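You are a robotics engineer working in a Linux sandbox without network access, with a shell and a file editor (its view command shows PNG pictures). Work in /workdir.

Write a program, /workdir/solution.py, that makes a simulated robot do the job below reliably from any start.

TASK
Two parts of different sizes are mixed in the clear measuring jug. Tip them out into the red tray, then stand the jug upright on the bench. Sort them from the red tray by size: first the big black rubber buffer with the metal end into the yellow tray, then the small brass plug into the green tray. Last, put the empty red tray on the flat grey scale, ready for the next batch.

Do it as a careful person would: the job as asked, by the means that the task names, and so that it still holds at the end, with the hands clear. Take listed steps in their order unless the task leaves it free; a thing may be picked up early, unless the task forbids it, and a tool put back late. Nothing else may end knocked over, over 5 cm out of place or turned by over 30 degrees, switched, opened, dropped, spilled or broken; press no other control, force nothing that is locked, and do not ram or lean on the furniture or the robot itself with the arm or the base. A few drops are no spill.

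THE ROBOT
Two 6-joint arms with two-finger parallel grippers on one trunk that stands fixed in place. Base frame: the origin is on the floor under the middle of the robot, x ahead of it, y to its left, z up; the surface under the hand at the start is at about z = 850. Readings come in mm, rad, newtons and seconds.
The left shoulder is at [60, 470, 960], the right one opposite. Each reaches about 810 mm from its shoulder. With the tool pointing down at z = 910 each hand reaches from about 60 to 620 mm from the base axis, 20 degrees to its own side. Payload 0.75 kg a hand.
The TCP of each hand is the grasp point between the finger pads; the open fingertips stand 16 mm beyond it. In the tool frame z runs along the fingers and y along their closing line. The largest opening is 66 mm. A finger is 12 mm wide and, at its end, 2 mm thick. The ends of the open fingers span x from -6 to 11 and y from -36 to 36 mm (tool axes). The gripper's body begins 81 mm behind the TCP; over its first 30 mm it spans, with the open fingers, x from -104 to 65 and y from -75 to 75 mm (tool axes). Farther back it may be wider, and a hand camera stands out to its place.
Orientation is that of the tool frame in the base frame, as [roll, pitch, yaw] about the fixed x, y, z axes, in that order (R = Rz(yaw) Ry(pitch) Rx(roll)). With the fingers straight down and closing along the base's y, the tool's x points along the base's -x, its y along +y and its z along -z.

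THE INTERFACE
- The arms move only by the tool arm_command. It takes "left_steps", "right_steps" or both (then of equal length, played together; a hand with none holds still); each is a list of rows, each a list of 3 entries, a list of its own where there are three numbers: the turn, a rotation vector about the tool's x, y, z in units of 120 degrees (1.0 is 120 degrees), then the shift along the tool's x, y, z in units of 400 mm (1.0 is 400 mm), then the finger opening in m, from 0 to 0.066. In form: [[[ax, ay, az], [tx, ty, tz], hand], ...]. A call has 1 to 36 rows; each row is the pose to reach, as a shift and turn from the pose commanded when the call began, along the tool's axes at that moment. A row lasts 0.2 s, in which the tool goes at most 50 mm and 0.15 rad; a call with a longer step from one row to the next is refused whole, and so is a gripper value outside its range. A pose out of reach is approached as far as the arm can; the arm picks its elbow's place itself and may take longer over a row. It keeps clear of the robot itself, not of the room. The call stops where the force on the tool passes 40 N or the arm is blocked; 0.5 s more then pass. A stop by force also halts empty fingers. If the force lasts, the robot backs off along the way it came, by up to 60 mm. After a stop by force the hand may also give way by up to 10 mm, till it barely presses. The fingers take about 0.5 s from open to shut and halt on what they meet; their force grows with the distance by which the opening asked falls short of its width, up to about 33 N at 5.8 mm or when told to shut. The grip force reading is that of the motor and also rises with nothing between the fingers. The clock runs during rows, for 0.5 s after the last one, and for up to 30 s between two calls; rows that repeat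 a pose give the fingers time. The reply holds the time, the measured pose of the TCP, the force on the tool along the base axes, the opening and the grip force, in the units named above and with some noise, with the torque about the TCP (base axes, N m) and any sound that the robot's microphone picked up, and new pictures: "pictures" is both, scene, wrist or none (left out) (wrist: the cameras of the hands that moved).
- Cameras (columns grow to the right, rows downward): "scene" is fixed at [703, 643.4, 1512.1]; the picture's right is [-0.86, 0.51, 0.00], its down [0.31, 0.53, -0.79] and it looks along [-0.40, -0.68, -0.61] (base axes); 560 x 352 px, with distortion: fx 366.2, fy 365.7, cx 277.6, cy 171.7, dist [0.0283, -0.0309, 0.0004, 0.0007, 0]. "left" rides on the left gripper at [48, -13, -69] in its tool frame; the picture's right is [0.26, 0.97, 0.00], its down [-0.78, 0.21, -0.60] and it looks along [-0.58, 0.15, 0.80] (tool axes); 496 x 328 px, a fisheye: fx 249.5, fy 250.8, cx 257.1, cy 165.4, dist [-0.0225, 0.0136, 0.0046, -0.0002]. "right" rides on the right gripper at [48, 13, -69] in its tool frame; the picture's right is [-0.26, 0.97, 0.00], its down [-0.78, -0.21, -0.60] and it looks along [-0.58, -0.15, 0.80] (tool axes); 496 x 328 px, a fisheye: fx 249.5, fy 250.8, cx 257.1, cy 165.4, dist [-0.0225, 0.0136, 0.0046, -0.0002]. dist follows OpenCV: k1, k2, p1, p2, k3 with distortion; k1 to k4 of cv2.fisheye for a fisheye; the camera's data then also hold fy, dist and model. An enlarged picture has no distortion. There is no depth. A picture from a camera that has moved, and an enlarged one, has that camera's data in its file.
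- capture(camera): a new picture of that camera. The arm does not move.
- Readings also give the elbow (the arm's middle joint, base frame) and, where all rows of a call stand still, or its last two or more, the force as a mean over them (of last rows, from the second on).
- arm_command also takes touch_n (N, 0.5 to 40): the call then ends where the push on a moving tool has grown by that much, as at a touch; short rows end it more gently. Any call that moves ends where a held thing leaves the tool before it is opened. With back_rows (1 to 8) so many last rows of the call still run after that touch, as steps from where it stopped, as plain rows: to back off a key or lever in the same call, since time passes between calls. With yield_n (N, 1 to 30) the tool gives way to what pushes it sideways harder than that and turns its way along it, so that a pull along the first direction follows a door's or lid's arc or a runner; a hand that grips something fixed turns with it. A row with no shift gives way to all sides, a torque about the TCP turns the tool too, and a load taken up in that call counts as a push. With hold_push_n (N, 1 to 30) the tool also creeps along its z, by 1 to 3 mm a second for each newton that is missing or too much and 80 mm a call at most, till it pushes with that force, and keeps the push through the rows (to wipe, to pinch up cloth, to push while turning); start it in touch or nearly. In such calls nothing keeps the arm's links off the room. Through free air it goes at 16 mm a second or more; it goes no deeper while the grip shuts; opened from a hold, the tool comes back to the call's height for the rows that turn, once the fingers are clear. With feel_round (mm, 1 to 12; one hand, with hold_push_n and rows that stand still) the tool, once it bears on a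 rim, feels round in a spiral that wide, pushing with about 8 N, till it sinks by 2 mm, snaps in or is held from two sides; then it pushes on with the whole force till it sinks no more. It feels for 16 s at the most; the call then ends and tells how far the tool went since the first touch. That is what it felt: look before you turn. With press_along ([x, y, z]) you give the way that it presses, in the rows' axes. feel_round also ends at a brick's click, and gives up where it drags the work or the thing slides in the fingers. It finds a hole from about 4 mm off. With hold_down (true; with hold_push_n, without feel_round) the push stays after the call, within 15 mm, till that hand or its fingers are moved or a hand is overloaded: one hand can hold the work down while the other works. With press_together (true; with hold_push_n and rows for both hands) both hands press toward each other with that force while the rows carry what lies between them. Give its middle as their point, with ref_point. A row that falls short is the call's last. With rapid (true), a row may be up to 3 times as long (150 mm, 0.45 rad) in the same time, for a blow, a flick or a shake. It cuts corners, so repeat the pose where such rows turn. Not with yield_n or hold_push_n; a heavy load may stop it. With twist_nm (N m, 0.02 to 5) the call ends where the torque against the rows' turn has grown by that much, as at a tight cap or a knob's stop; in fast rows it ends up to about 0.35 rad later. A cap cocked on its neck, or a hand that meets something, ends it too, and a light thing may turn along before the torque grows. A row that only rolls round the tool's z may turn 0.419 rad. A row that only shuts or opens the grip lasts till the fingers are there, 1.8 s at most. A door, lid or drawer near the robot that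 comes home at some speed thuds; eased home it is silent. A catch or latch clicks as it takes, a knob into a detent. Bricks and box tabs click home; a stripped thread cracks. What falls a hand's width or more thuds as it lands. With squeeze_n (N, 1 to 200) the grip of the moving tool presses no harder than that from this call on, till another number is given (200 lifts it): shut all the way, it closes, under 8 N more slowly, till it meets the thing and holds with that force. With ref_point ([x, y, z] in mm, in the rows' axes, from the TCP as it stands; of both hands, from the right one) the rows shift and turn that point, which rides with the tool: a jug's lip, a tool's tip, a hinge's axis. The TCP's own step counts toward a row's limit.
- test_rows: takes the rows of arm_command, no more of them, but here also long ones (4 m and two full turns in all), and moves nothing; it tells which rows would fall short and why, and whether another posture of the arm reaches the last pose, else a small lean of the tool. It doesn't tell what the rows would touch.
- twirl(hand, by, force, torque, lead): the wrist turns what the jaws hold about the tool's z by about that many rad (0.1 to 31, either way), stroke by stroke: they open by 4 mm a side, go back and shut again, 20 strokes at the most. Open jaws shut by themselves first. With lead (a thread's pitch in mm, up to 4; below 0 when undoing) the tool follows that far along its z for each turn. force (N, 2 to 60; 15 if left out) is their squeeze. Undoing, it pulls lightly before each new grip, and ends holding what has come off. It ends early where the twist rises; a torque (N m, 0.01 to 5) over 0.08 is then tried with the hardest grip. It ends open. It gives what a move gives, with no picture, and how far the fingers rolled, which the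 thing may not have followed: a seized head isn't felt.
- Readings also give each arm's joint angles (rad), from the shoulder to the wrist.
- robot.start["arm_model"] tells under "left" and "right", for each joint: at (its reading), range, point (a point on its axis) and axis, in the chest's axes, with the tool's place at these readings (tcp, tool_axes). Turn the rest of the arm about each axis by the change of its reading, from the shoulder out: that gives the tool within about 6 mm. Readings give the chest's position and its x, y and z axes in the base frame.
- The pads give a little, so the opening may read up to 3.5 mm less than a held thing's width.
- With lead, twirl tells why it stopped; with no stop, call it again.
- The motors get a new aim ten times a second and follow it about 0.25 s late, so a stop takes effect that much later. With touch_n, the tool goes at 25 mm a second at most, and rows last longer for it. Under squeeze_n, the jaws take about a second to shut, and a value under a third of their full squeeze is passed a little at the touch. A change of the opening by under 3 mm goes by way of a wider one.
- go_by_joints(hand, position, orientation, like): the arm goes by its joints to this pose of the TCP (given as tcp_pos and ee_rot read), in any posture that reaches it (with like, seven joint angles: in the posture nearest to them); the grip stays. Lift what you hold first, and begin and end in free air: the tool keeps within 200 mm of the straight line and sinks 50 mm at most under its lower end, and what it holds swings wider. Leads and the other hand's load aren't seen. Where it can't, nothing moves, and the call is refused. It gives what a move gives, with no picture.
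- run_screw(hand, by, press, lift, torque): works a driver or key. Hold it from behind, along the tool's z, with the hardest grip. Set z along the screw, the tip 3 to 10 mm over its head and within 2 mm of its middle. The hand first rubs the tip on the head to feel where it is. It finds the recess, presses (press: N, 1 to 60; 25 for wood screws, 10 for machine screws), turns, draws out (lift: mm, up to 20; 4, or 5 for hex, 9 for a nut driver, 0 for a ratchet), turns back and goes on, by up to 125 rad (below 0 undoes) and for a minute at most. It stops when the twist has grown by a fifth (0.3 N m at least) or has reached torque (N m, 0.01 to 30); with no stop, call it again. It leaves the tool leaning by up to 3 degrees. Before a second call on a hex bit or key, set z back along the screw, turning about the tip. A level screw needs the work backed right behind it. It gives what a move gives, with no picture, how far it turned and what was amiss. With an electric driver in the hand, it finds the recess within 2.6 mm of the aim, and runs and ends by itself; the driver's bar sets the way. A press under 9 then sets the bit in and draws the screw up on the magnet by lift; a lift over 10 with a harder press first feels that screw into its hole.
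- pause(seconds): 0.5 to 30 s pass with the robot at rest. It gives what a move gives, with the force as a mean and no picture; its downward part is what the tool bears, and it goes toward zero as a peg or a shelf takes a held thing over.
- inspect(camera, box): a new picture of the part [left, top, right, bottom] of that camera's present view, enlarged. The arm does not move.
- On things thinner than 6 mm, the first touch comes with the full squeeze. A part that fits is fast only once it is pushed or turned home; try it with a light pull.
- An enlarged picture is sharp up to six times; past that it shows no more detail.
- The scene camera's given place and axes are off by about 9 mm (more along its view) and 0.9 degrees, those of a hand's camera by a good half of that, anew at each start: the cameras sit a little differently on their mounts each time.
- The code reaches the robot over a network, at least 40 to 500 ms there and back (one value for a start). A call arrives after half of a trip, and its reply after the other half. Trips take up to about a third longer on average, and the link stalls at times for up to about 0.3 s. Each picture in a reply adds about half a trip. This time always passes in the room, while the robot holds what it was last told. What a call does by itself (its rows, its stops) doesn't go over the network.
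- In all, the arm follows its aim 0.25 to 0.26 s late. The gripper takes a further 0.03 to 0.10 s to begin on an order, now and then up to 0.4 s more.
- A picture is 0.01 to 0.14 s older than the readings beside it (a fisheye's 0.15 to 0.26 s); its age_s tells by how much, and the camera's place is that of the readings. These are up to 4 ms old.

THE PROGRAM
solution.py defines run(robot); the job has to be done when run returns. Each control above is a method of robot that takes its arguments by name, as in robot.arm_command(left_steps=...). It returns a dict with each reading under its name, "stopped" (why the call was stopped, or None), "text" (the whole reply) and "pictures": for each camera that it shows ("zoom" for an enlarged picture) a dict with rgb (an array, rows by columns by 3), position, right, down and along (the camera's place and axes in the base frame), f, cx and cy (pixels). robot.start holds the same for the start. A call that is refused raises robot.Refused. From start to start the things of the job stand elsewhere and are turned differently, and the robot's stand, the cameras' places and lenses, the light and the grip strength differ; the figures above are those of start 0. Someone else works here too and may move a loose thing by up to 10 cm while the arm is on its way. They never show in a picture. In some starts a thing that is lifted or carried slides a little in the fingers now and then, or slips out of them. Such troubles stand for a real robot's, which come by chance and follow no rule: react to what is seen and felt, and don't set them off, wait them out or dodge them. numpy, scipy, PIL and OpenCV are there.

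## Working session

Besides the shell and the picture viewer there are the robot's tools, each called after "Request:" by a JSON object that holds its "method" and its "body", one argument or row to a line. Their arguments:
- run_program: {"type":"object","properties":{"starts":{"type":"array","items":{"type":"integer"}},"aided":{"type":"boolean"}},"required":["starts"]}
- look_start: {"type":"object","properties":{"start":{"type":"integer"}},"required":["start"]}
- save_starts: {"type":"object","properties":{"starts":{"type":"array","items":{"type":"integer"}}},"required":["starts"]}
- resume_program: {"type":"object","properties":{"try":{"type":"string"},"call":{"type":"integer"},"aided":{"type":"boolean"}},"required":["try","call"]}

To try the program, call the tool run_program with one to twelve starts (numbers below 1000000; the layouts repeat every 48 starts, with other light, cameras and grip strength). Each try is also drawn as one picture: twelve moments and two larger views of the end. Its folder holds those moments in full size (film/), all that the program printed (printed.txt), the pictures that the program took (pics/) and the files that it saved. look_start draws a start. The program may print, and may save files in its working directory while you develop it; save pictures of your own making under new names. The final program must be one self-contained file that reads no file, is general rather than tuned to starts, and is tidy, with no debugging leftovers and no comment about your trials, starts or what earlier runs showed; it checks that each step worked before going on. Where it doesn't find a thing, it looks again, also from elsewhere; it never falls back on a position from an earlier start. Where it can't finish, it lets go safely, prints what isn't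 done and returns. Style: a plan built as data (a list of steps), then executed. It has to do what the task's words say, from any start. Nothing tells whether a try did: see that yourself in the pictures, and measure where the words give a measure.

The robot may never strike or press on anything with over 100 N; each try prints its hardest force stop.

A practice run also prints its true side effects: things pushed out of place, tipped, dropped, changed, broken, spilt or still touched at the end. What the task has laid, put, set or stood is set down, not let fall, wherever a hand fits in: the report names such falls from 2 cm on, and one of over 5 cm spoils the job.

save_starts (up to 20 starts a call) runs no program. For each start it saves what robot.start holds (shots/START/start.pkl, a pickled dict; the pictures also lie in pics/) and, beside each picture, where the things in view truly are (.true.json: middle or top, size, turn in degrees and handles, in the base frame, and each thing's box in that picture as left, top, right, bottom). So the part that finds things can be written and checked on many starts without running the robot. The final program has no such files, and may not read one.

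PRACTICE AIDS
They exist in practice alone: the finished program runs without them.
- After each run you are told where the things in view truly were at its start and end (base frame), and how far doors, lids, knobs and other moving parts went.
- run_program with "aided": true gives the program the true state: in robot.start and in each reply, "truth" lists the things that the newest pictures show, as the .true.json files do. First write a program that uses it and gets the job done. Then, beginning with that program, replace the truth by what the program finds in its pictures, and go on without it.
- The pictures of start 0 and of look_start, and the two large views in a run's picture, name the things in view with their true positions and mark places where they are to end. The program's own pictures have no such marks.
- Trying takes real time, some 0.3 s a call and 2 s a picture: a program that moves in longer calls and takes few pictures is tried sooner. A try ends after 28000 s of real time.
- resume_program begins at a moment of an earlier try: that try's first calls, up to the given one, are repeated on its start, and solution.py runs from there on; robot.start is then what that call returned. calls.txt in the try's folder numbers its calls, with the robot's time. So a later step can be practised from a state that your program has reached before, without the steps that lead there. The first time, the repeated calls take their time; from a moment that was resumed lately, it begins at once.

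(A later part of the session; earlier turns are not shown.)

View /workdir/runs/039_start6000/film.png

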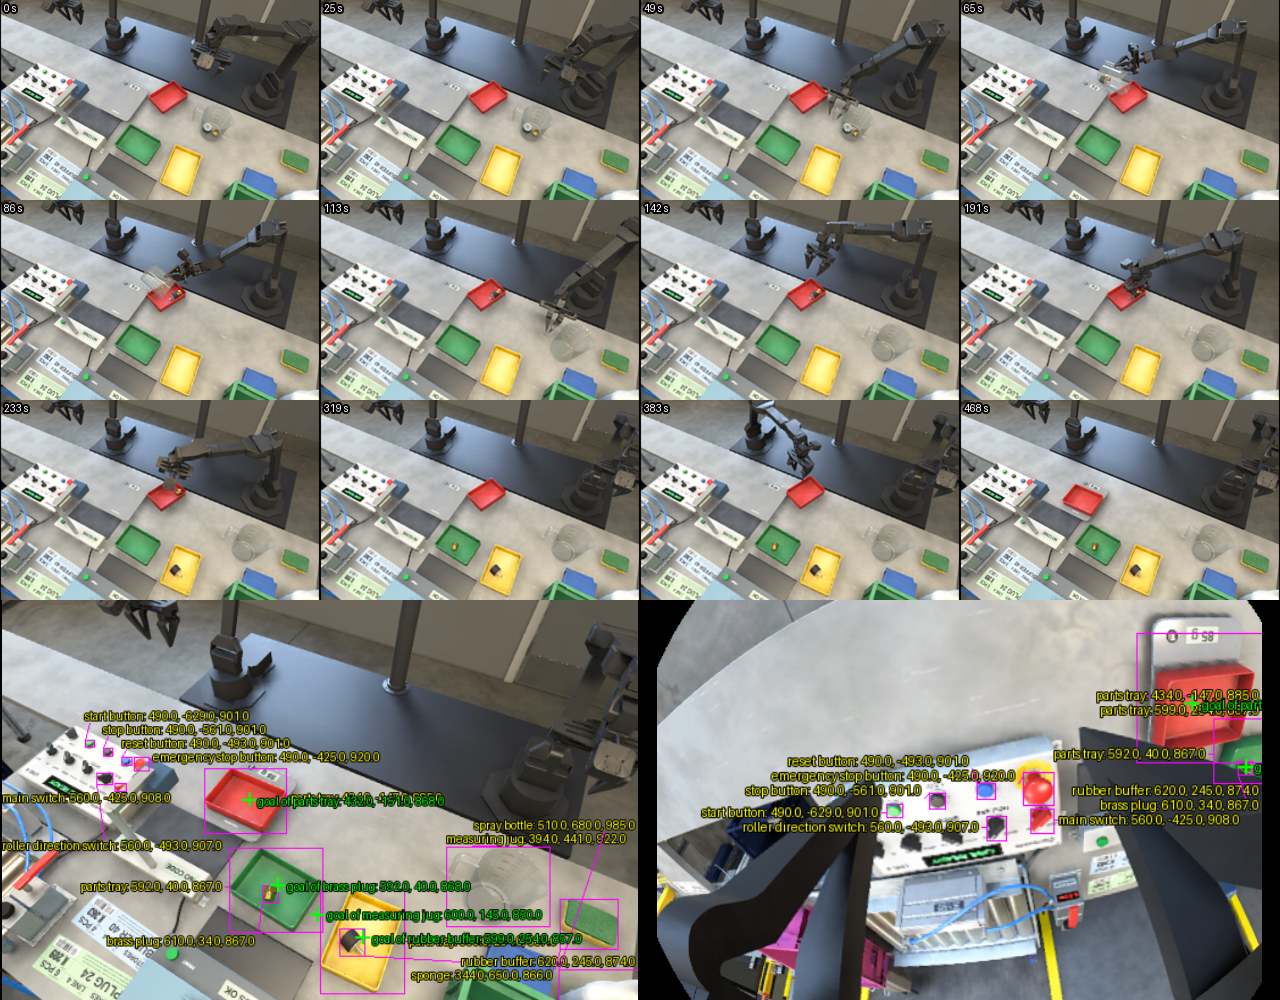

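View /workdir/runs/039_start6007/film.png

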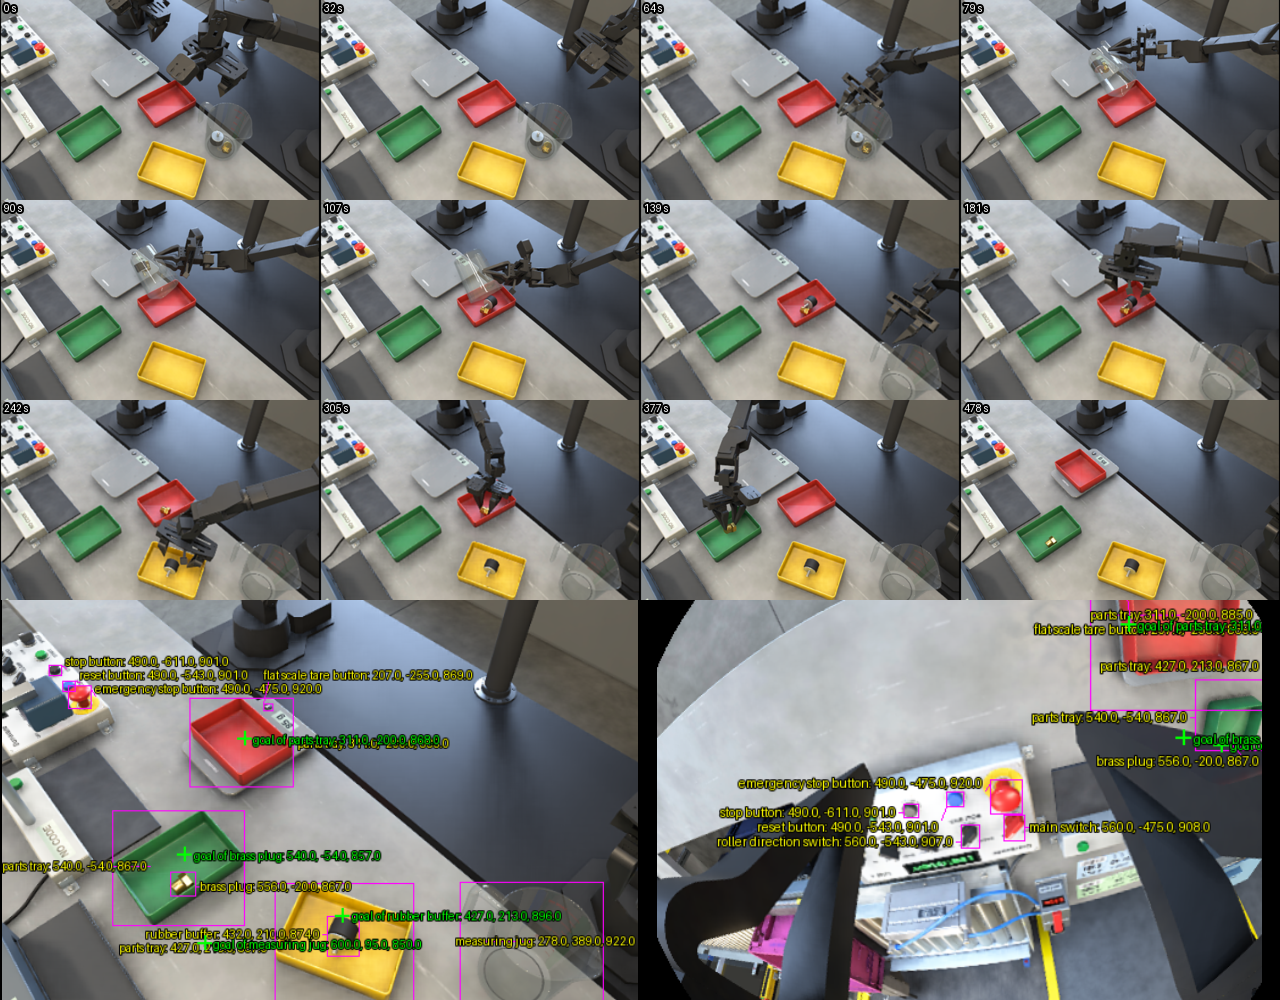

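Request:
{"method": "run_program", "body": {
  "starts": [6017,6018,6020,6021,6022,6023,6025,6026,6027,6029,6030,6032]
}}

```text
start 6017: the program ran to its end; ended at 427 s after 158 calls; force stops 0; side effects: none; picture: runs/040_start6017/film.png
truly, at the start (base frame, mm): measuring jug middle [445.0, 285.0, 922.0], turned -90.0 degrees; parts tray middle [383.0, 81.0, 867.0], turned -168.0 degrees; packing top top [650.0, 145.0, 850.0], turned -90.0 degrees; rubber buffer middle [445.0, 280.0, 879.0], turned -90.0 degrees; parts tray middle [615.0, 220.0, 867.0], turned 8.0 degrees; brass plug middle [445.0, 320.0, 869.0], turned -90.0 degrees; parts tray middle [586.0, 54.0, 867.0], turned -10.0 degrees; flat scale pan top [501.0, -150.0, 869.0], turned -91.0 degrees; emergency stop button middle [540.0, -425.0, 920.0], slid to 0.0 (shut 0.0, open 8.0); reset button middle [540.0, -493.0, 901.0], slid to -0.0 (shut 0.0, open 4.0); stop button middle [540.0, -561.0, 901.0], slid to -0.0 (shut 0.0, open 4.0); start button middle [540.0, -629.0, 901.0], slid to -0.0 (shut 0.0, open 4.0); roller direction switch middle [610.0, -493.0, 907.0], turned to 90.0 degrees (shut 0.0, open 90.0); main switch middle [610.0, -425.0, 908.0], turned to 90.0 degrees (shut 0.0, open 90.0); flat scale tare button middle [396.0, -203.0, 869.0], slid to -0.0 (shut 0.0, open 2.0); mode switch middle [610.0, -561.0, 907.0], turned to 0.0 degrees (shut 0.0, open 90.0)
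truly, at the end (base frame, mm): measuring jug middle [464.0, 440.0, 922.0], turned -73.0 degrees; parts tray middle [501.0, -152.0, 887.0], turned 88.0 degrees; packing top top [650.0, 145.0, 850.0], turned -90.0 degrees; rubber buffer middle [630.0, 212.0, 874.0], turned -25.0 degrees; parts tray middle [616.0, 219.0, 867.0], turned 8.0 degrees; brass plug middle [567.0, 52.0, 867.0], turned -39.0 degrees; parts tray middle [586.0, 54.0, 867.0], turned -10.0 degrees; flat scale pan top [501.0, -150.0, 869.0], turned -91.0 degrees; emergency stop button middle [540.0, -425.0, 920.0], slid to 0.0 (shut 0.0, open 8.0); reset button middle [540.0, -493.0, 901.0], slid to -0.0 (shut 0.0, open 4.0); stop button middle [540.0, -561.0, 901.0], slid to -0.0 (shut 0.0, open 4.0); start button middle [540.0, -629.0, 901.0], slid to -0.0 (shut 0.0, open 4.0); flat scale tare button middle [396.0, -203.0, 869.0], slid to -0.0 (shut 0.0, open 2.0); roller direction switch middle [610.0, -493.0, 907.0], turned to 90.0 degrees (shut 0.0, open 90.0); main switch middle [610.0, -425.0, 908.0], turned to 90.0 degrees (shut 0.0, open 90.0); microfibre cloth middle [565.0, 544.0, 862.0]
truly, parts that move: emergency stop button slides from 0 (shut) to 8 (open) mm: 0 at the start, 0 to 0 on the way, 0 at the end; reset button slides from 0 (shut) to 4 (open) mm: -0 at the start, -0 to -0 on the way, -0 at the end; stop button slides from 0 (shut) to 4 (open) mm: -0 at the start, -0 to -0 on the way, -0 at the end; start button slides from 0 (shut) to 4 (open) mm: -0 at the start, -0 to -0 on the way, -0 at the end; roller direction switch turns from 0 (shut) to 90 (open) degrees: 90 at the start, 90 to 90 on the way, 90 at the end; main switch turns from 0 (shut) to 90 (open) degrees: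 90 at the start, 90 to 90 on the way, 90 at the end; flat scale tare button slides from 0 (shut) to 2 (open) mm: -0 at the start, -0 to -0 on the way, -0 at the end; mode switch turns from 0 (shut) to 90 (open) degrees: 0 at the start, 0 to 0 on the way, 0 at the end
Could not put the plug into the green tray: it slipped from the left hand.
Done.

start 6018: the program ran to its end; ended at 420 s after 141 calls; force stops 0; side effects: none; picture: runs/040_start6018/film.png
truly, at the start (base frame, mm): measuring jug middle [384.0, 235.0, 922.0], turned -90.0 degrees; parts tray middle [301.0, 0.0, 867.0], turned 166.0 degrees; packing top top [600.0, 95.0, 850.0], turned -90.0 degrees; rubber buffer middle [384.0, 230.0, 879.0], turned -90.0 degrees; parts tray middle [554.0, 198.0, 867.0], turned 70.0 degrees; brass plug middle [384.0, 270.0, 869.0], turned -90.0 degrees; parts tray middle [540.0, 4.0, 867.0], turned 14.0 degrees; flat scale pan top [442.0, -200.0, 869.0], turned -90.0 degrees; emergency stop button middle [490.0, -475.0, 920.0], slid to 0.0 (shut 0.0, open 8.0); reset button middle [490.0, -543.0, 901.0], slid to -0.0 (shut 0.0, open 4.0); stop button middle [490.0, -611.0, 901.0], slid to -0.0 (shut 0.0, open 4.0); main switch middle [560.0, -475.0, 908.0], turned to 90.0 degrees (shut 0.0, open 90.0); flat scale tare button middle [338.0, -255.0, 869.0], slid to -0.0 (shut 0.0, open 2.0); roller direction switch middle [560.0, -543.0, 907.0], turned to 90.0 degrees (shut 0.0, open 90.0); start button middle [490.0, -679.0, 901.0], slid to -0.0 (shut 0.0, open 4.0); mode switch middle [560.0, -611.0, 907.0], turned to 0.0 degrees (shut 0.0, open 90.0)
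truly, at the end (base frame, mm): measuring jug middle [397.0, 386.0, 922.0], turned -92.0 degrees; parts tray middle [441.0, -201.0, 887.0], turned 89.0 degrees; packing top top [600.0, 95.0, 850.0], turned -90.0 degrees; rubber buffer middle [559.0, 193.0, 873.0], turned -149.0 degrees; parts tray middle [554.0, 198.0, 867.0], turned 70.0 degrees; brass plug middle [547.0, -11.0, 869.0], turned -76.0 degrees; parts tray middle [540.0, 4.0, 867.0], turned 14.0 degrees; flat scale pan top [442.0, -200.0, 869.0], turned -90.0 degrees; emergency stop button middle [490.0, -475.0, 920.0], slid to 0.0 (shut 0.0, open 8.0); sponge middle [354.0, 600.0, 866.0]; reset button middle [490.0, -543.0, 901.0], slid to -0.0 (shut 0.0, open 4.0); stop button middle [490.0, -611.0, 901.0], slid to -0.0 (shut 0.0, open 4.0); flat scale tare button middle [338.0, -255.0, 869.0], slid to -0.0 (shut 0.0, open 2.0); main switch middle [560.0, -475.0, 908.0], turned to 90.0 degrees (shut 0.0, open 90.0); roller direction switch middle [560.0, -543.0, 907.0], turned to 90.0 degrees (shut 0.0, open 90.0); start button middle [490.0, -679.0, 901.0], slid to -0.0 (shut 0.0, open 4.0)
truly, parts that move: emergency stop button slides from 0 (shut) to 8 (open) mm: 0 at the start, 0 to 0 on the way, 0 at the end; reset button slides from 0 (shut) to 4 (open) mm: -0 at the start, -0 to -0 on the way, -0 at the end; stop button slides from 0 (shut) to 4 (open) mm: -0 at the start, -0 to -0 on the way, -0 at the end; main switch turns from 0 (shut) to 90 (open) degrees: 90 at the start, 90 to 90 on the way, 90 at the end; flat scale tare button slides from 0 (shut) to 2 (open) mm: -0 at the start, -0 to -0 on the way, -0 at the end; roller direction switch turns from 0 (shut) to 90 (open) degrees: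 90 at the start, 90 to 90 on the way, 90 at the end; start button slides from 0 (shut) to 4 (open) mm: -0 at the start, -0 to -0 on the way, -0 at the end; mode switch turns from 0 (shut) to 90 (open) degrees: 0 at the start, 0 to 0 on the way, 0 at the end
Done.

start 6020: the program ran to its end; ended at 370 s after 139 calls; force stops 0; side effects: none; picture: runs/040_start6020/film.png
truly, at the start (base frame, mm): measuring jug middle [288.0, 235.0, 922.0], turned -90.0 degrees; parts tray middle [342.0, 7.0, 867.0], turned 98.0 degrees; packing top top [600.0, 95.0, 850.0], turned -90.0 degrees; rubber buffer middle [288.0, 230.0, 879.0], turned -90.0 degrees; parts tray middle [498.0, 190.0, 867.0], turned -90.0 degrees; brass plug middle [288.0, 270.0, 869.0], turned -90.0 degrees; parts tray middle [542.0, -22.0, 867.0], turned -74.0 degrees; flat scale pan top [346.0, -200.0, 868.0], turned -90.0 degrees; emergency stop button middle [490.0, -475.0, 920.0], slid to 0.0 (shut 0.0, open 8.0); reset button middle [490.0, -543.0, 901.0], slid to -0.0 (shut 0.0, open 4.0); stop button middle [490.0, -611.0, 901.0], slid to -0.0 (shut 0.0, open 4.0); main switch middle [560.0, -475.0, 908.0], turned to 90.0 degrees (shut 0.0, open 90.0); flat scale tare button middle [242.0, -255.0, 869.0], slid to -0.0 (shut 0.0, open 2.0); roller direction switch middle [560.0, -543.0, 907.0], turned to 90.0 degrees (shut 0.0, open 90.0); start button middle [490.0, -679.0, 901.0], slid to -0.0 (shut 0.0, open 4.0); mode switch middle [560.0, -611.0, 907.0], turned to 0.0 degrees (shut 0.0, open 90.0)
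truly, at the end (base frame, mm): measuring jug middle [301.0, 391.0, 922.0], turned -90.0 degrees; parts tray middle [348.0, -200.0, 885.0], turned 90.0 degrees; packing top top [600.0, 95.0, 850.0], turned -90.0 degrees; rubber buffer middle [504.0, 190.0, 874.0], turned -90.0 degrees; parts tray middle [495.0, 190.0, 867.0], turned -90.0 degrees; brass plug middle [535.0, 8.0, 867.0], turned -168.0 degrees; parts tray middle [542.0, -22.0, 867.0], turned -74.0 degrees; flat scale pan top [346.0, -200.0, 868.0], turned -90.0 degrees; emergency stop button middle [490.0, -475.0, 920.0], slid to 0.0 (shut 0.0, open 8.0); sponge middle [258.0, 600.0, 866.0]; reset button middle [490.0, -543.0, 901.0], slid to -0.0 (shut 0.0, open 4.0); flat scale tare button middle [242.0, -255.0, 869.0], slid to -0.0 (shut 0.0, open 2.0); stop button middle [490.0, -611.0, 901.0], slid to -0.0 (shut 0.0, open 4.0); main switch middle [560.0, -475.0, 908.0], turned to 90.0 degrees (shut 0.0, open 90.0); microfibre cloth middle [515.0, 494.0, 862.0]; roller direction switch middle [560.0, -543.0, 907.0], turned to 90.0 degrees (shut 0.0, open 90.0)
truly, parts that move: emergency stop button slides from 0 (shut) to 8 (open) mm: 0 at the start, 0 to 0 on the way, 0 at the end; reset button slides from 0 (shut) to 4 (open) mm: -0 at the start, -0 to -0 on the way, -0 at the end; stop button slides from 0 (shut) to 4 (open) mm: -0 at the start, -0 to -0 on the way, -0 at the end; main switch turns from 0 (shut) to 90 (open) degrees: 90 at the start, 90 to 90 on the way, 90 at the end; flat scale tare button slides from 0 (shut) to 2 (open) mm: -0 at the start, -0 to -0 on the way, -0 at the end; roller direction switch turns from 0 (shut) to 90 (open) degrees: 90 at the start, 90 to 90 on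 the way, 90 at the end; start button slides from 0 (shut) to 4 (open) mm: -0 at the start, -0 to -0 on the way, -0 at the end; mode switch turns from 0 (shut) to 90 (open) degrees: 0 at the start, 0 to 0 on the way, 0 at the end
Done.

start 6021: the program ran to its end; ended at 357 s after 139 calls; force stops 0; side effects: none; picture: runs/040_start6021/film.png
truly, at the start (base frame, mm): measuring jug middle [268.0, 235.0, 922.0], turned -90.0 degrees; parts tray middle [288.0, 0.0, 867.0], turned -90.0 degrees; packing top top [600.0, 95.0, 850.0], turned -90.0 degrees; rubber buffer middle [268.0, 230.0, 879.0], turned -90.0 degrees; parts tray middle [446.0, 210.0, 867.0], turned 165.0 degrees; brass plug middle [268.0, 270.0, 869.0], turned -90.0 degrees; parts tray middle [525.0, -18.0, 867.0], turned -3.0 degrees; flat scale pan top [326.0, -200.0, 868.0], turned -90.0 degrees; emergency stop button middle [490.0, -475.0, 920.0], slid to 0.0 (shut 0.0, open 8.0); reset button middle [490.0, -543.0, 901.0], slid to -0.0 (shut 0.0, open 4.0); stop button middle [490.0, -611.0, 901.0], slid to -0.0 (shut 0.0, open 4.0); main switch middle [560.0, -475.0, 908.0], turned to 90.0 degrees (shut 0.0, open 90.0); roller direction switch middle [560.0, -543.0, 907.0], turned to 90.0 degrees (shut 0.0, open 90.0); flat scale tare button middle [222.0, -255.0, 869.0], slid to -0.0 (shut 0.0, open 2.0); start button middle [490.0, -679.0, 901.0], slid to -0.0 (shut 0.0, open 4.0); mode switch middle [560.0, -611.0, 907.0], turned to 0.0 degrees (shut 0.0, open 90.0)
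truly, at the end (base frame, mm): measuring jug middle [283.0, 327.0, 922.0], turned -91.0 degrees; parts tray middle [326.0, -199.0, 885.0], turned -90.0 degrees; packing top top [600.0, 95.0, 850.0], turned -90.0 degrees; rubber buffer middle [446.0, 209.0, 879.0], turned -94.0 degrees; parts tray middle [446.0, 210.0, 867.0], turned 165.0 degrees; brass plug middle [536.0, -9.0, 867.0], turned -166.0 degrees; parts tray middle [525.0, -18.0, 867.0], turned -3.0 degrees; flat scale pan top [326.0, -200.0, 868.0], turned -90.0 degrees; sponge middle [238.0, 600.0, 866.0]; emergency stop button middle [490.0, -475.0, 920.0], slid to 0.0 (shut 0.0, open 8.0); reset button middle [490.0, -543.0, 901.0], slid to -0.0 (shut 0.0, open 4.0); flat scale tare button middle [222.0, -255.0, 869.0], slid to -0.0 (shut 0.0, open 2.0); stop button middle [490.0, -611.0, 901.0], slid to -0.0 (shut 0.0, open 4.0); main switch middle [560.0, -475.0, 908.0], turned to 90.0 degrees (shut 0.0, open 90.0); microfibre cloth middle [515.0, 494.0, 862.0]; roller direction switch middle [560.0, -543.0, 907.0], turned to 90.0 degrees (shut 0.0, open 90.0)
truly, parts that move: emergency stop button slides from 0 (shut) to 8 (open) mm: 0 at the start, 0 to 0 on the way, 0 at the end; reset button slides from 0 (shut) to 4 (open) mm: -0 at the start, -0 to -0 on the way, -0 at the end; stop button slides from 0 (shut) to 4 (open) mm: -0 at the start, -0 to -0 on the way, -0 at the end; main switch turns from 0 (shut) to 90 (open) degrees: 90 at the start, 90 to 90 on the way, 90 at the end; roller direction switch turns from 0 (shut) to 90 (open) degrees: 90 at the start, 90 to 90 on the way, 90 at the end; flat scale tare button slides from 0 (shut) to 2 (open) mm: -0 at the start, -0 to -0 on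 the way, -0 at the end; start button slides from 0 (shut) to 4 (open) mm: -0 at the start, -0 to -0 on the way, -0 at the end; mode switch turns from 0 (shut) to 90 (open) degrees: 0 at the start, 0 to 0 on the way, 0 at the end
Done.

start 6022: the program ran to its end; ended at 516 s after 203 calls; force stops 0; side effects: none; picture: runs/040_start6022/film.png
truly, at the start (base frame, mm): measuring jug middle [306.0, 185.0, 922.0], turned -90.0 degrees; parts tray middle [329.0, -49.0, 867.0], turned -110.0 degrees; packing top top [650.0, 45.0, 850.0], turned -90.0 degrees; rubber buffer middle [306.0, 180.0, 879.0], turned -90.0 degrees; parts tray middle [520.0, 162.0, 867.0], turned 73.0 degrees; brass plug middle [306.0, 220.0, 869.0], turned -90.0 degrees; parts tray middle [587.0, -68.0, 867.0], turned -114.0 degrees; flat scale pan top [364.0, -250.0, 868.0], turned -90.0 degrees; flat scale middle [346.0, -250.0, 859.0], turned -90.0 degrees; flat scale tare button middle [260.0, -305.0, 869.0], slid to -0.0 (shut 0.0, open 2.0)
truly, at the end (base frame, mm): measuring jug middle [324.0, 337.0, 922.0], turned -95.0 degrees; parts tray middle [365.0, -248.0, 885.0], turned -90.0 degrees; packing top top [650.0, 45.0, 850.0], turned -90.0 degrees; rubber buffer middle [523.0, 163.0, 874.0], turned -93.0 degrees; parts tray middle [520.0, 163.0, 867.0], turned 74.0 degrees; brass plug middle [570.0, -58.0, 867.0], turned 51.0 degrees; parts tray middle [587.0, -68.0, 867.0], turned -114.0 degrees; flat scale pan top [364.0, -250.0, 868.0], turned -90.0 degrees; flat scale tare button middle [260.0, -305.0, 869.0], slid to -0.0 (shut 0.0, open 2.0); emergency stop button middle [540.0, -525.0, 920.0], slid to 0.0 (shut 0.0, open 8.0);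 flat scale middle [346.0, -250.0, 859.0], turned -90.0 degrees; reset button middle [540.0, -593.0, 901.0], slid to -0.0 (shut 0.0, open 4.0); stop button middle [540.0, -661.0, 901.0], slid to -0.0 (shut 0.0, open 4.0); main switch middle [610.0, -525.0, 908.0], turned to 90.0 degrees (shut 0.0, open 90.0); roller direction switch middle [610.0, -593.0, 907.0], turned to 90.0 degrees (shut 0.0, open 90.0); start button middle [540.0, -729.0, 901.0], slid to -0.0 (shut 0.0, open 4.0)
truly, parts that move: flat scale tare button slides from 0 (shut) to 2 (open) mm: -0 at the start, -0 to -0 on the way, -0 at the end; emergency stop button slides from 0 (shut) to 8 (open) mm: 0 at the start, 0 to 0 on the way, 0 at the end; stop button slides from 0 (shut) to 4 (open) mm: -0 at the start, -0 to -0 on the way, -0 at the end; main switch turns from 0 (shut) to 90 (open) degrees: 90 at the start, 90 to 90 on the way, 90 at the end; roller direction switch turns from 0 (shut) to 90 (open) degrees: 90 at the start, 90 to 90 on the way, 90 at the end; start button slides from 0 (shut) to 4 (open) mm: -0 at the start, -0 to -0 on the way, -0 at the end; mode switch turns from 0 (shut) to 90 (open) degrees: 0 at the start, 0 to 0 on the way, 0 at the end; reset button slides from 0 (shut) to 4 (open) mm: -0 at the start, -0 to -0 on the way, -0 at the end
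Could not put the plug into the green tray: the right fingers came down on something.
Could not put the plug into the green tray: it slipped from the right hand.
Could not put the red tray on the scale: it slipped from the right hand.
Could not put the red tray on the scale: the red tray is no longer where it was.
Done.

start 6023: the program ran to its end; ended at 420 s after 138 calls; force stops 0; side effects: none; picture: runs/040_start6023/film.png
truly, at the start (base frame, mm): measuring jug middle [408.0, 185.0, 922.0], turned -90.0 degrees; parts tray middle [383.0, -38.0, 867.0], turned -88.0 degrees; packing top top [650.0, 45.0, 850.0], turned -90.0 degrees; rubber buffer middle [408.0, 180.0, 879.0], turned -90.0 degrees; parts tray middle [607.0, 151.0, 867.0], turned 168.0 degrees; brass plug middle [408.0, 220.0, 869.0], turned -90.0 degrees; parts tray middle [628.0, -48.0, 867.0], turned 99.0 degrees; flat scale pan top [466.0, -250.0, 868.0], turned -90.0 degrees; flat scale tare button middle [362.0, -305.0, 869.0], slid to -0.0 (shut 0.0, open 2.0); flat scale middle [448.0, -250.0, 859.0], turned -90.0 degrees
truly, at the end (base frame, mm): measuring jug middle [424.0, 334.0, 922.0], turned -90.0 degrees; parts tray middle [468.0, -249.0, 885.0], turned -89.0 degrees; packing top top [650.0, 45.0, 850.0], turned -90.0 degrees; rubber buffer middle [607.0, 150.0, 873.0], turned 151.0 degrees; parts tray middle [607.0, 151.0, 867.0], turned 167.0 degrees; brass plug middle [616.0, -44.0, 867.0], turned -51.0 degrees; parts tray middle [628.0, -48.0, 867.0], turned 99.0 degrees; flat scale pan top [466.0, -250.0, 868.0], turned -90.0 degrees; flat scale tare button middle [362.0, -305.0, 869.0], slid to -0.0 (shut 0.0, open 2.0); emergency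 stop button middle [540.0, -525.0, 920.0], slid to 0.0 (shut 0.0, open 8.0); spray bottle middle [560.0, 580.0, 985.0], turned -70.0 degrees; reset button middle [540.0, -593.0, 901.0], slid to -0.0 (shut 0.0, open 4.0); flat scale middle [448.0, -250.0, 859.0], turned -90.0 degrees; stop button middle [540.0, -661.0, 901.0], slid to -0.0 (shut 0.0, open 4.0); main switch middle [610.0, -525.0, 908.0], turned to 90.0 degrees (shut 0.0, open 90.0); microfibre cloth middle [565.0, 444.0, 862.0]
truly, parts that move: flat scale tare button slides from 0 (shut) to 2 (open) mm: -0 at the start, -0 to -0 on the way, -0 at the end; emergency stop button slides from 0 (shut) to 8 (open) mm: 0 at the start, 0 to 0 on the way, 0 at the end; stop button slides from 0 (shut) to 4 (open) mm: -0 at the start, -0 to -0 on the way, -0 at the end; main switch turns from 0 (shut) to 90 (open) degrees: 90 at the start, 90 to 90 on the way, 90 at the end; roller direction switch turns from 0 (shut) to 90 (open) degrees: 90 at the start, 90 to 90 on the way, 90 at the end; start button slides from 0 (shut) to 4 (open) mm: -0 at the start, -0 to -0 on the way, -0 at the end; mode switch turns from 0 (shut) to 90 (open) degrees: 0 at the start, 0 to 0 on the way, 0 at the end; print button slides from 0 (shut) to 4 (open) mm: -0 at the start, -0 to -0 on the way, -0 at the end
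Done.

start 6025: the program ran to its end; ended at 380 s after 142 calls; force stops 0; side effects: none; picture: runs/040_start6025/film.png
truly, at the start (base frame, mm): measuring jug middle [366.0, 285.0, 922.0], turned -90.0 degrees; parts tray middle [296.0, 44.0, 867.0], turned 167.0 degrees; packing top top [600.0, 145.0, 850.0], turned -90.0 degrees; rubber buffer middle [366.0, 280.0, 879.0], turned -90.0 degrees; parts tray middle [546.0, 241.0, 867.0], turned -162.0 degrees; brass plug middle [366.0, 320.0, 869.0], turned -90.0 degrees; parts tray middle [604.0, 21.0, 867.0], turned 95.0 degrees; flat scale pan top [424.0, -150.0, 868.0], turned -90.0 degrees; emergency stop button middle [490.0, -425.0, 920.0], slid to 0.0 (shut 0.0, open 8.0); reset button middle [490.0, -493.0, 901.0], slid to -0.0 (shut 0.0, open 4.0); stop button middle [490.0, -561.0, 901.0], slid to -0.0 (shut 0.0, open 4.0); start button middle [490.0, -629.0, 901.0], slid to -0.0 (shut 0.0, open 4.0); roller direction switch middle [560.0, -493.0, 907.0], turned to 90.0 degrees (shut 0.0, open 90.0); main switch middle [560.0, -425.0, 908.0], turned to 90.0 degrees (shut 0.0, open 90.0); mode switch middle [560.0, -561.0, 907.0], turned to 0.0 degrees (shut 0.0, open 90.0); speed dial middle [490.0, -697.0, 906.0], turned to 45.0 degrees (shut 0.0, open 90.0)
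truly, at the end (base frame, mm): measuring jug middle [380.0, 445.0, 922.0], turned -91.0 degrees; parts tray middle [425.0, -148.0, 885.0], turned 91.0 degrees; packing top top [600.0, 145.0, 850.0], turned -90.0 degrees; rubber buffer middle [548.0, 239.0, 874.0], turned 37.0 degrees; parts tray middle [544.0, 240.0, 867.0], turned -162.0 degrees; brass plug middle [598.0, 4.0, 867.0], turned -106.0 degrees; parts tray middle [604.0, 21.0, 867.0], turned 95.0 degrees; flat scale pan top [424.0, -150.0, 868.0], turned -90.0 degrees; emergency stop button middle [490.0, -425.0, 920.0], slid to 0.0 (shut 0.0, open 8.0); reset button middle [490.0, -493.0, 901.0], slid to -0.0 (shut 0.0, open 4.0); stop button middle [490.0, -561.0, 901.0], slid to -0.0 (shut 0.0, open 4.0); sponge middle [336.0, 650.0, 866.0]; start button middle [490.0, -629.0, 901.0], slid to -0.0 (shut 0.0, open 4.0); roller direction switch middle [560.0, -493.0, 907.0], turned to 90.0 degrees (shut 0.0, open 90.0); main switch middle [560.0, -425.0, 908.0], turned to 90.0 degrees (shut 0.0, open 90.0); spray bottle middle [510.0, 680.0, 985.0], turned -70.0 degrees
truly, parts that move: emergency stop button slides from 0 (shut) to 8 (open) mm: 0 at the start, 0 to 0 on the way, 0 at the end; reset button slides from 0 (shut) to 4 (open) mm: -0 at the start, -0 to -0 on the way, -0 at the end; stop button slides from 0 (shut) to 4 (open) mm: -0 at the start, -0 to -0 on the way, -0 at the end; start button slides from 0 (shut) to 4 (open) mm: -0 at the start, -0 to -0 on the way, -0 at the end; roller direction switch turns from 0 (shut) to 90 (open) degrees: 90 at the start, 90 to 90 on the way, 90 at the end; main switch turns from 0 (shut) to 90 (open) degrees: 90 at the start, 90 to 90 on the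 way, 90 at the end; mode switch turns from 0 (shut) to 90 (open) degrees: 0 at the start, 0 to 0 on the way, 0 at the end; speed dial turns from 0 (shut) to 90 (open) degrees: 45 at the start, 45 to 45 on the way, 45 at the end
Done.

start 6026: the program ran to its end; ended at 377 s after 138 calls; force stops 0; side effects: none; picture: runs/040_start6026/film.png
truly, at the start (base frame, mm): measuring jug middle [320.0, 202.0, 922.0], turned -90.0 degrees; parts tray middle [324.0, -30.0, 867.0], turned 156.0 degrees; packing top top [600.0, 95.0, 850.0], turned -90.0 degrees; rubber buffer middle [320.0, 197.0, 879.0], turned -90.0 degrees; parts tray middle [514.0, 163.0, 867.0], turned 173.0 degrees; brass plug middle [320.0, 237.0, 869.0], turned -90.0 degrees; parts tray middle [613.0, -17.0, 867.0], turned 97.0 degrees; flat scale pan top [378.0, -233.0, 868.0], turned -90.0 degrees; flat scale middle [360.0, -233.0, 859.0], turned -90.0 degrees; flat scale tare button middle [274.0, -288.0, 869.0], slid to -0.0 (shut 0.0, open 2.0)
truly, at the end (base frame, mm): measuring jug middle [336.0, 353.0, 922.0], turned -91.0 degrees; parts tray middle [381.0, -231.0, 885.0], turned 89.0 degrees; packing top top [600.0, 95.0, 850.0], turned -90.0 degrees; rubber buffer middle [488.0, 170.0, 874.0], turned 27.0 degrees; parts tray middle [514.0, 163.0, 867.0], turned 173.0 degrees; brass plug middle [583.0, -24.0, 869.0], turned -45.0 degrees; parts tray middle [613.0, -17.0, 867.0], turned 97.0 degrees; flat scale pan top [378.0, -233.0, 868.0], turned -90.0 degrees; sponge middle [290.0, 567.0, 866.0]; spray bottle trigger middle [497.0, 664.0, 1075.0], turned to -0.0 degrees (shut 0.0, open 20.0); emergency stop button middle [490.0, -475.0,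 920.0], slid to 0.0 (shut 0.0, open 8.0); reset button middle [490.0, -543.0, 901.0], slid to -0.0 (shut 0.0, open 4.0); flat scale tare button middle [274.0, -288.0, 869.0], slid to -0.0 (shut 0.0, open 2.0); stop button middle [490.0, -611.0, 901.0], slid to -0.0 (shut 0.0, open 4.0); spray bottle middle [510.0, 630.0, 985.0], turned -70.0 degrees; main switch middle [560.0, -475.0, 908.0], turned to 90.0 degrees (shut 0.0, open 90.0)
truly, parts that move: flat scale tare button slides from 0 (shut) to 2 (open) mm: -0 at the start, -0 to -0 on the way, -0 at the end; emergency stop button slides from 0 (shut) to 8 (open) mm: 0 at the start, 0 to 0 on the way, 0 at the end; reset button slides from 0 (shut) to 4 (open) mm: -0 at the start, -0 to -0 on the way, -0 at the end; stop button slides from 0 (shut) to 4 (open) mm: -0 at the start, -0 to -0 on the way, -0 at the end; main switch turns from 0 (shut) to 90 (open) degrees: 90 at the start, 90 to 90 on the way, 90 at the end; roller direction switch turns from 0 (shut) to 90 (open) degrees: 90 at the start, 90 to 90 on the way, 90 at the end; start button slides from 0 (shut) to 4 (open) mm: -0 at the start, -0 to -0 on the way, -0 at the end; spray bottle trigger turns from 0 (shut) to 20 (open) degrees: -0 at the start, -0 to -0 on the way, -0 at the end
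Done.

start 6027: the program ran to its end; ended at 395 s after 141 calls; force stops 0; side effects: none; picture: runs/040_start6027/film.png
truly, at the start (base frame, mm): measuring jug middle [288.0, 285.0, 922.0], turned -90.0 degrees; parts tray middle [308.0, 50.0, 867.0], turned -90.0 degrees; packing top top [600.0, 145.0, 850.0], turned -90.0 degrees; rubber buffer middle [288.0, 280.0, 879.0], turned -90.0 degrees; parts tray middle [492.0, 252.0, 867.0], turned 155.0 degrees; brass plug middle [288.0, 320.0, 869.0], turned -90.0 degrees; parts tray middle [551.0, 51.0, 867.0], turned -27.0 degrees; flat scale pan top [346.0, -150.0, 868.0], turned -90.0 degrees; emergency stop button middle [490.0, -425.0, 920.0], slid to 0.0 (shut 0.0, open 8.0); reset button middle [490.0, -493.0, 901.0], slid to -0.0 (shut 0.0, open 4.0); stop button middle [490.0, -561.0, 901.0], slid to -0.0 (shut 0.0, open 4.0); microfibre cloth middle [515.0, 544.0, 862.0]; start button middle [490.0, -629.0, 901.0], slid to -0.0 (shut 0.0, open 4.0); spray bottle trigger middle [497.0, 714.0, 1075.0], turned to -0.0 degrees (shut 0.0, open 20.0); roller direction switch middle [560.0, -493.0, 907.0], turned to 90.0 degrees (shut 0.0, open 90.0); main switch middle [560.0, -425.0, 908.0], turned to 90.0 degrees (shut 0.0, open 90.0)
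truly, at the end (base frame, mm): measuring jug middle [308.0, 434.0, 922.0], turned -93.0 degrees; parts tray middle [347.0, -150.0, 885.0], turned -90.0 degrees; packing top top [600.0, 145.0, 850.0], turned -90.0 degrees; rubber buffer middle [493.0, 251.0, 873.0], turned 122.0 degrees; parts tray middle [492.0, 252.0, 867.0], turned 155.0 degrees; brass plug middle [553.0, 47.0, 867.0], turned 165.0 degrees; parts tray middle [551.0, 51.0, 867.0], turned -27.0 degrees; flat scale pan top [346.0, -150.0, 868.0], turned -90.0 degrees; emergency stop button middle [490.0, -425.0, 920.0], slid to 0.0 (shut 0.0, open 8.0); reset button middle [490.0, -493.0, 901.0], slid to -0.0 (shut 0.0, open 4.0); stop button middle [490.0, -561.0, 901.0], slid to -0.0 (shut 0.0, open 4.0); start button middle [490.0, -629.0, 901.0], slid to -0.0 (shut 0.0, open 4.0); roller direction switch middle [560.0, -493.0, 907.0], turned to 90.0 degrees (shut 0.0, open 90.0); main switch middle [560.0, -425.0, 908.0], turned to 90.0 degrees (shut 0.0, open 90.0); spray bottle middle [510.0, 680.0, 985.0], turned -70.0 degrees; mode switch middle [560.0, -561.0, 907.0], turned to 0.0 degrees (shut 0.0, open 90.0)
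truly, parts that move: emergency stop button slides from 0 (shut) to 8 (open) mm: 0 at the start, 0 to 0 on the way, 0 at the end; reset button slides from 0 (shut) to 4 (open) mm: -0 at the start, -0 to -0 on the way, -0 at the end; stop button slides from 0 (shut) to 4 (open) mm: -0 at the start, -0 to -0 on the way, -0 at the end; start button slides from 0 (shut) to 4 (open) mm: -0 at the start, -0 to -0 on the way, -0 at the end; spray bottle trigger turns from 0 (shut) to 20 (open) degrees: -0 at the start, -0 to -0 on the way, -0 at the end; roller direction switch turns from 0 (shut) to 90 (open) degrees: 90 at the start, 90 to 90 on the way, 90 at the end; main switch turns from 0 (shut) to 90 (open) degrees: 90 at the start, 90 to 90 on the way, 90 at the end; mode switch turns from 0 (shut) to 90 (open) degrees: 0 at the start, 0 to 0 on the way, 0 at the end
Done.

start 6029: the program ran to its end; ended at 413 s after 139 calls; force stops 0; side effects: none; picture: runs/040_start6029/film.png
truly, at the start (base frame, mm): measuring jug middle [254.0, 235.0, 922.0], turned -90.0 degrees; parts tray middle [304.0, 3.0, 867.0], turned 98.0 degrees; packing top top [600.0, 95.0, 850.0], turned -90.0 degrees; rubber buffer middle [254.0, 230.0, 879.0], turned -90.0 degrees; parts tray middle [451.0, 188.0, 867.0], turned -166.0 degrees; brass plug middle [254.0, 270.0, 869.0], turned -90.0 degrees; parts tray middle [510.0, -20.0, 867.0], turned 88.0 degrees; flat scale pan top [312.0, -200.0, 868.0], turned -90.0 degrees; emergency stop button middle [490.0, -475.0, 920.0], slid to 0.0 (shut 0.0, open 8.0); reset button middle [490.0, -543.0, 901.0], slid to -0.0 (shut 0.0, open 4.0); stop button middle [490.0, -611.0, 901.0], slid to -0.0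 (shut 0.0, open 4.0); main switch middle [560.0, -475.0, 908.0], turned to 90.0 degrees (shut 0.0, open 90.0); roller direction switch middle [560.0, -543.0, 907.0], turned to 90.0 degrees (shut 0.0, open 90.0); flat scale tare button middle [208.0, -255.0, 869.0], slid to -0.0 (shut 0.0, open 2.0); start button middle [490.0, -679.0, 901.0], slid to -0.0 (shut 0.0, open 4.0); mode switch middle [560.0, -611.0, 907.0], turned to 0.0 degrees (shut 0.0, open 90.0)
truly, at the end (base frame, mm): measuring jug middle [269.0, 328.0, 922.0], turned -92.0 degrees; parts tray middle [313.0, -200.0, 885.0], turned 90.0 degrees; packing top top [600.0, 95.0, 850.0], turned -90.0 degrees; rubber buffer middle [453.0, 186.0, 874.0], turned 113.0 degrees; parts tray middle [451.0, 188.0, 867.0], turned -166.0 degrees; brass plug middle [524.0, 14.0, 867.0], turned 112.0 degrees; parts tray middle [510.0, -20.0, 867.0], turned 88.0 degrees; flat scale pan top [312.0, -200.0, 868.0], turned -90.0 degrees; emergency stop button middle [490.0, -475.0, 920.0], slid to 0.0 (shut 0.0, open 8.0); sponge middle [224.0, 600.0, 866.0]; reset button middle [490.0, -543.0, 901.0], slid to -0.0 (shut 0.0, open 4.0); spray bottle middle [510.0, 630.0, 985.0], turned -70.0 degrees; stop button middle [490.0, -611.0, 901.0], slid to -0.0 (shut 0.0, open 4.0); flat scale tare button middle [208.0, -255.0, 869.0], slid to -0.0 (shut 0.0, open 2.0); main switch middle [560.0, -475.0, 908.0], turned to 90.0 degrees (shut 0.0, open 90.0); roller direction switch middle [560.0, -543.0, 907.0], turned to 90.0 degrees (shut 0.0, open 90.0)
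truly, parts that move: emergency stop button slides from 0 (shut) to 8 (open) mm: 0 at the start, 0 to 0 on the way, 0 at the end; reset button slides from 0 (shut) to 4 (open) mm: -0 at the start, -0 to -0 on the way, -0 at the end; stop button slides from 0 (shut) to 4 (open) mm: -0 at the start, -0 to -0 on the way, -0 at the end; main switch turns from 0 (shut) to 90 (open) degrees: 90 at the start, 90 to 90 on the way, 90 at the end; roller direction switch turns from 0 (shut) to 90 (open) degrees: 90 at the start, 90 to 90 on the way, 90 at the end; flat scale tare button slides from 0 (shut) to 2 (open) mm: -0 at the start, -0 to -0 on the way, -0 at the end; start button slides from 0 (shut) to 4 (open) mm: -0 at the start, -0 to -0 on the way, -0 at the end; mode switch turns from 0 (shut) to 90 (open) degrees: 0 at the start, 0 to 0 on the way, 0 at the end
Done.

start 6030: the program ran to its end; ended at 535 s after 191 calls; force stops 0; side effects: none; picture: runs/040_start6030/film.png
truly, at the start (base frame, mm): measuring jug middle [320.0, 176.0, 922.0], turned -90.0 degrees; parts tray middle [387.0, -50.0, 867.0], turned -166.0 degrees; packing top top [600.0, 95.0, 850.0], turned -90.0 degrees; rubber buffer middle [320.0, 171.0, 879.0], turned -90.0 degrees; parts tray middle [518.0, 140.0, 867.0], turned 19.0 degrees; brass plug middle [320.0, 211.0, 869.0], turned -90.0 degrees; parts tray middle [592.0, -39.0, 867.0], turned -175.0 degrees; flat scale pan top [378.0, -259.0, 868.0], turned -90.0 degrees; flat scale middle [360.0, -259.0, 859.0], turned -90.0 degrees; flat scale tare button middle [274.0, -314.0, 869.0], slid to -0.0 (shut 0.0, open 2.0); sponge middle [290.0, 541.0, 866.0]
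truly, at the end (base frame, mm): measuring jug middle [339.0, 325.0, 922.0], turned -93.0 degrees; parts tray middle [384.0, -255.0, 885.0], turned 89.0 degrees; packing top top [600.0, 95.0, 850.0], turned -90.0 degrees; rubber buffer middle [524.0, 138.0, 873.0], turned -154.0 degrees; parts tray middle [518.0, 139.0, 867.0], turned 19.0 degrees; brass plug middle [601.0, -33.0, 867.0], turned -90.0 degrees; parts tray middle [591.0, -40.0, 867.0], turned -175.0 degrees; flat scale pan top [378.0, -259.0, 868.0], turned -90.0 degrees; sponge middle [290.0, 541.0, 866.0]; emergency stop button middle [490.0, -475.0, 920.0], slid to 0.0 (shut 0.0, open 8.0); flat scale tare button middle [274.0, -314.0, 869.0], slid to -0.0 (shut 0.0, open 2.0); reset button middle [490.0, -543.0, 901.0], slid to -0.0 (shut 0.0, open 4.0); spray bottle middle [510.0, 630.0, 985.0], turned -70.0 degrees; stop button middle [490.0, -611.0, 901.0], slid to -0.0 (shut 0.0, open 4.0); main switch middle [560.0, -475.0, 908.0], turned to 90.0 degrees (shut 0.0, open 90.0); flat scale middle [360.0, -259.0, 859.0], turned -90.0 degrees
truly, parts that move: flat scale tare button slides from 0 (shut) to 2 (open) mm: -0 at the start, -0 to -0 on the way, -0 at the end; emergency stop button slides from 0 (shut) to 8 (open) mm: 0 at the start, 0 to 0 on the way, 0 at the end; reset button slides from 0 (shut) to 4 (open) mm: -0 at the start, -0 to -0 on the way, -0 at the end; stop button slides from 0 (shut) to 4 (open) mm: -0 at the start, -0 to -0 on the way, -0 at the end; main switch turns from 0 (shut) to 90 (open) degrees: 90 at the start, 90 to 90 on the way, 90 at the end; roller direction switch turns from 0 (shut) to 90 (open) degrees: 90 at the start, 90 to 90 on the way, 90 at the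 end; start button slides from 0 (shut) to 4 (open) mm: -0 at the start, -0 to -0 on the way, -0 at the end; print button slides from 0 (shut) to 4 (open) mm: -0 at the start, -0 to -0 on the way, -0 at the end
Could not put the plug into the green tray: it slipped from the right hand.
Done.

start 6032: the program ran to its end; ended at 386 s after 147 calls; force stops 0; side effects: none; picture: runs/040_start6032/film.png
truly, at the start (base frame, mm): measuring jug middle [351.0, 185.0, 922.0], turned -90.0 degrees; parts tray middle [313.0, -18.0, 867.0], turned 33.0 degrees; packing top top [600.0, 45.0, 850.0], turned -90.0 degrees; rubber buffer middle [351.0, 180.0, 879.0], turned -90.0 degrees; parts tray middle [531.0, 162.0, 867.0], turned 126.0 degrees; brass plug middle [351.0, 220.0, 869.0], turned -90.0 degrees; parts tray middle [561.0, -30.0, 867.0], turned 172.0 degrees; flat scale pan top [409.0, -250.0, 868.0], turned -90.0 degrees; flat scale middle [391.0, -250.0, 859.0], turned -90.0 degrees; flat scale tare button middle [305.0, -305.0, 869.0], slid to -0.0 (shut 0.0, open 2.0); microfibre cloth middle [515.0, 444.0, 862.0]; sponge middle [321.0, 550.0, 866.0]
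truly, at the end (base frame, mm): measuring jug middle [360.0, 344.0, 922.0], turned -89.0 degrees; parts tray middle [410.0, -250.0, 885.0], turned -90.0 degrees; packing top top [600.0, 45.0, 850.0], turned -90.0 degrees; rubber buffer middle [535.0, 161.0, 874.0], turned -61.0 degrees; parts tray middle [531.0, 162.0, 867.0], turned 126.0 degrees; brass plug middle [553.0, -44.0, 867.0], turned -140.0 degrees; parts tray middle [561.0, -30.0, 867.0], turned 172.0 degrees; flat scale pan top [409.0, -250.0, 868.0], turned -90.0 degrees; sponge middle [321.0, 550.0, 866.0]; emergency stop button middle [490.0, -525.0, 920.0], slid to 0.0 (shut 0.0, open 8.0); flat scale tare button middle [305.0, -305.0, 869.0], slid to -0.0 (shut 0.0, open 2.0); reset button middle [490.0, -593.0, 901.0], slid to -0.0 (shut 0.0, open 4.0); main switch middle [560.0, -525.0, 908.0], turned to 90.0 degrees (shut 0.0, open 90.0); stop button middle [490.0, -661.0, 901.0], slid to -0.0 (shut 0.0, open 4.0); flat scale middle [391.0, -250.0, 859.0], turned -90.0 degrees; microfibre cloth middle [515.0, 444.0, 862.0]
truly, parts that move: flat scale tare button slides from 0 (shut) to 2 (open) mm: -0 at the start, -0 to -0 on the way, -0 at the end; emergency stop button slides from 0 (shut) to 8 (open) mm: 0 at the start, 0 to 0 on the way, 0 at the end; main switch turns from 0 (shut) to 90 (open) degrees: 90 at the start, 90 to 90 on the way, 90 at the end; stop button slides from 0 (shut) to 4 (open) mm: -0 at the start, -0 to -0 on the way, -0 at the end; roller direction switch turns from 0 (shut) to 90 (open) degrees: 90 at the start, 90 to 90 on the way, 90 at the end; start button slides from 0 (shut) to 4 (open) mm: -0 at the start, -0 to -0 on the way, -0 at the end; mode switch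 turns from 0 (shut) to 90 (open) degrees: 0 at the start, 0 to 0 on the way, 0 at the end; reset button slides from 0 (shut) to 4 (open) mm: -0 at the start, -0 to -0 on the way, -0 at the end
Done.
```

```bash
cd /workdir && cmp solution.py final_036.py && echo final; ls runs | grep -E 'start60(3[3-9]|4[0-7])$'; for d in runs/039_* runs/040_*; do echo "$d: $(tr '\n' ' ' < $d/printed.txt)"; done
```

```text
final
runs/039_start6000: Could not put the red tray on the scale: it slipped from the right hand. Done. 
runs/039_start6002: Could not put the plug into the green tray: it slipped from the left hand. Done. 
runs/039_start6003: Done. 
runs/039_start6004: Could not put the plug into the green tray: it slipped from the right hand. Done. 
runs/039_start6006: Done. 
runs/039_start6007: Could not put the plug into the green tray: it slipped from the right hand. Done. 
runs/039_start6009: Done. 
runs/039_start6010: Done. 
runs/039_start6011: Done. 
runs/039_start6013: Done. 
runs/039_start6014: Done. 
runs/039_start6016: Done. 
runs/040_start6017: Could not put the plug into the green tray: it slipped from the left hand. Done. 
runs/040_start6018: Done. 
runs/040_start6020: Done. 
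runs/040_start6021: Done. 
runs/040_start6022: Could not put the plug into the green tray: the right fingers came down on something. Could not put the plug into the green tray: it slipped from the right hand. Could not put the red tray on the scale: it slipped from the right hand. Could not put the red tray on the scale: the red tray is no longer where it was. Done. 
runs/040_start6023: Done. 
runs/040_start6025: Done. 
runs/040_start6026: Done. 
runs/040_start6027: Done. 
runs/040_start6029: Done. 
runs/040_start6030: Could not put the plug into the green tray: it slipped from the right hand. Done. 
runs/040_start6032: Done. 
```

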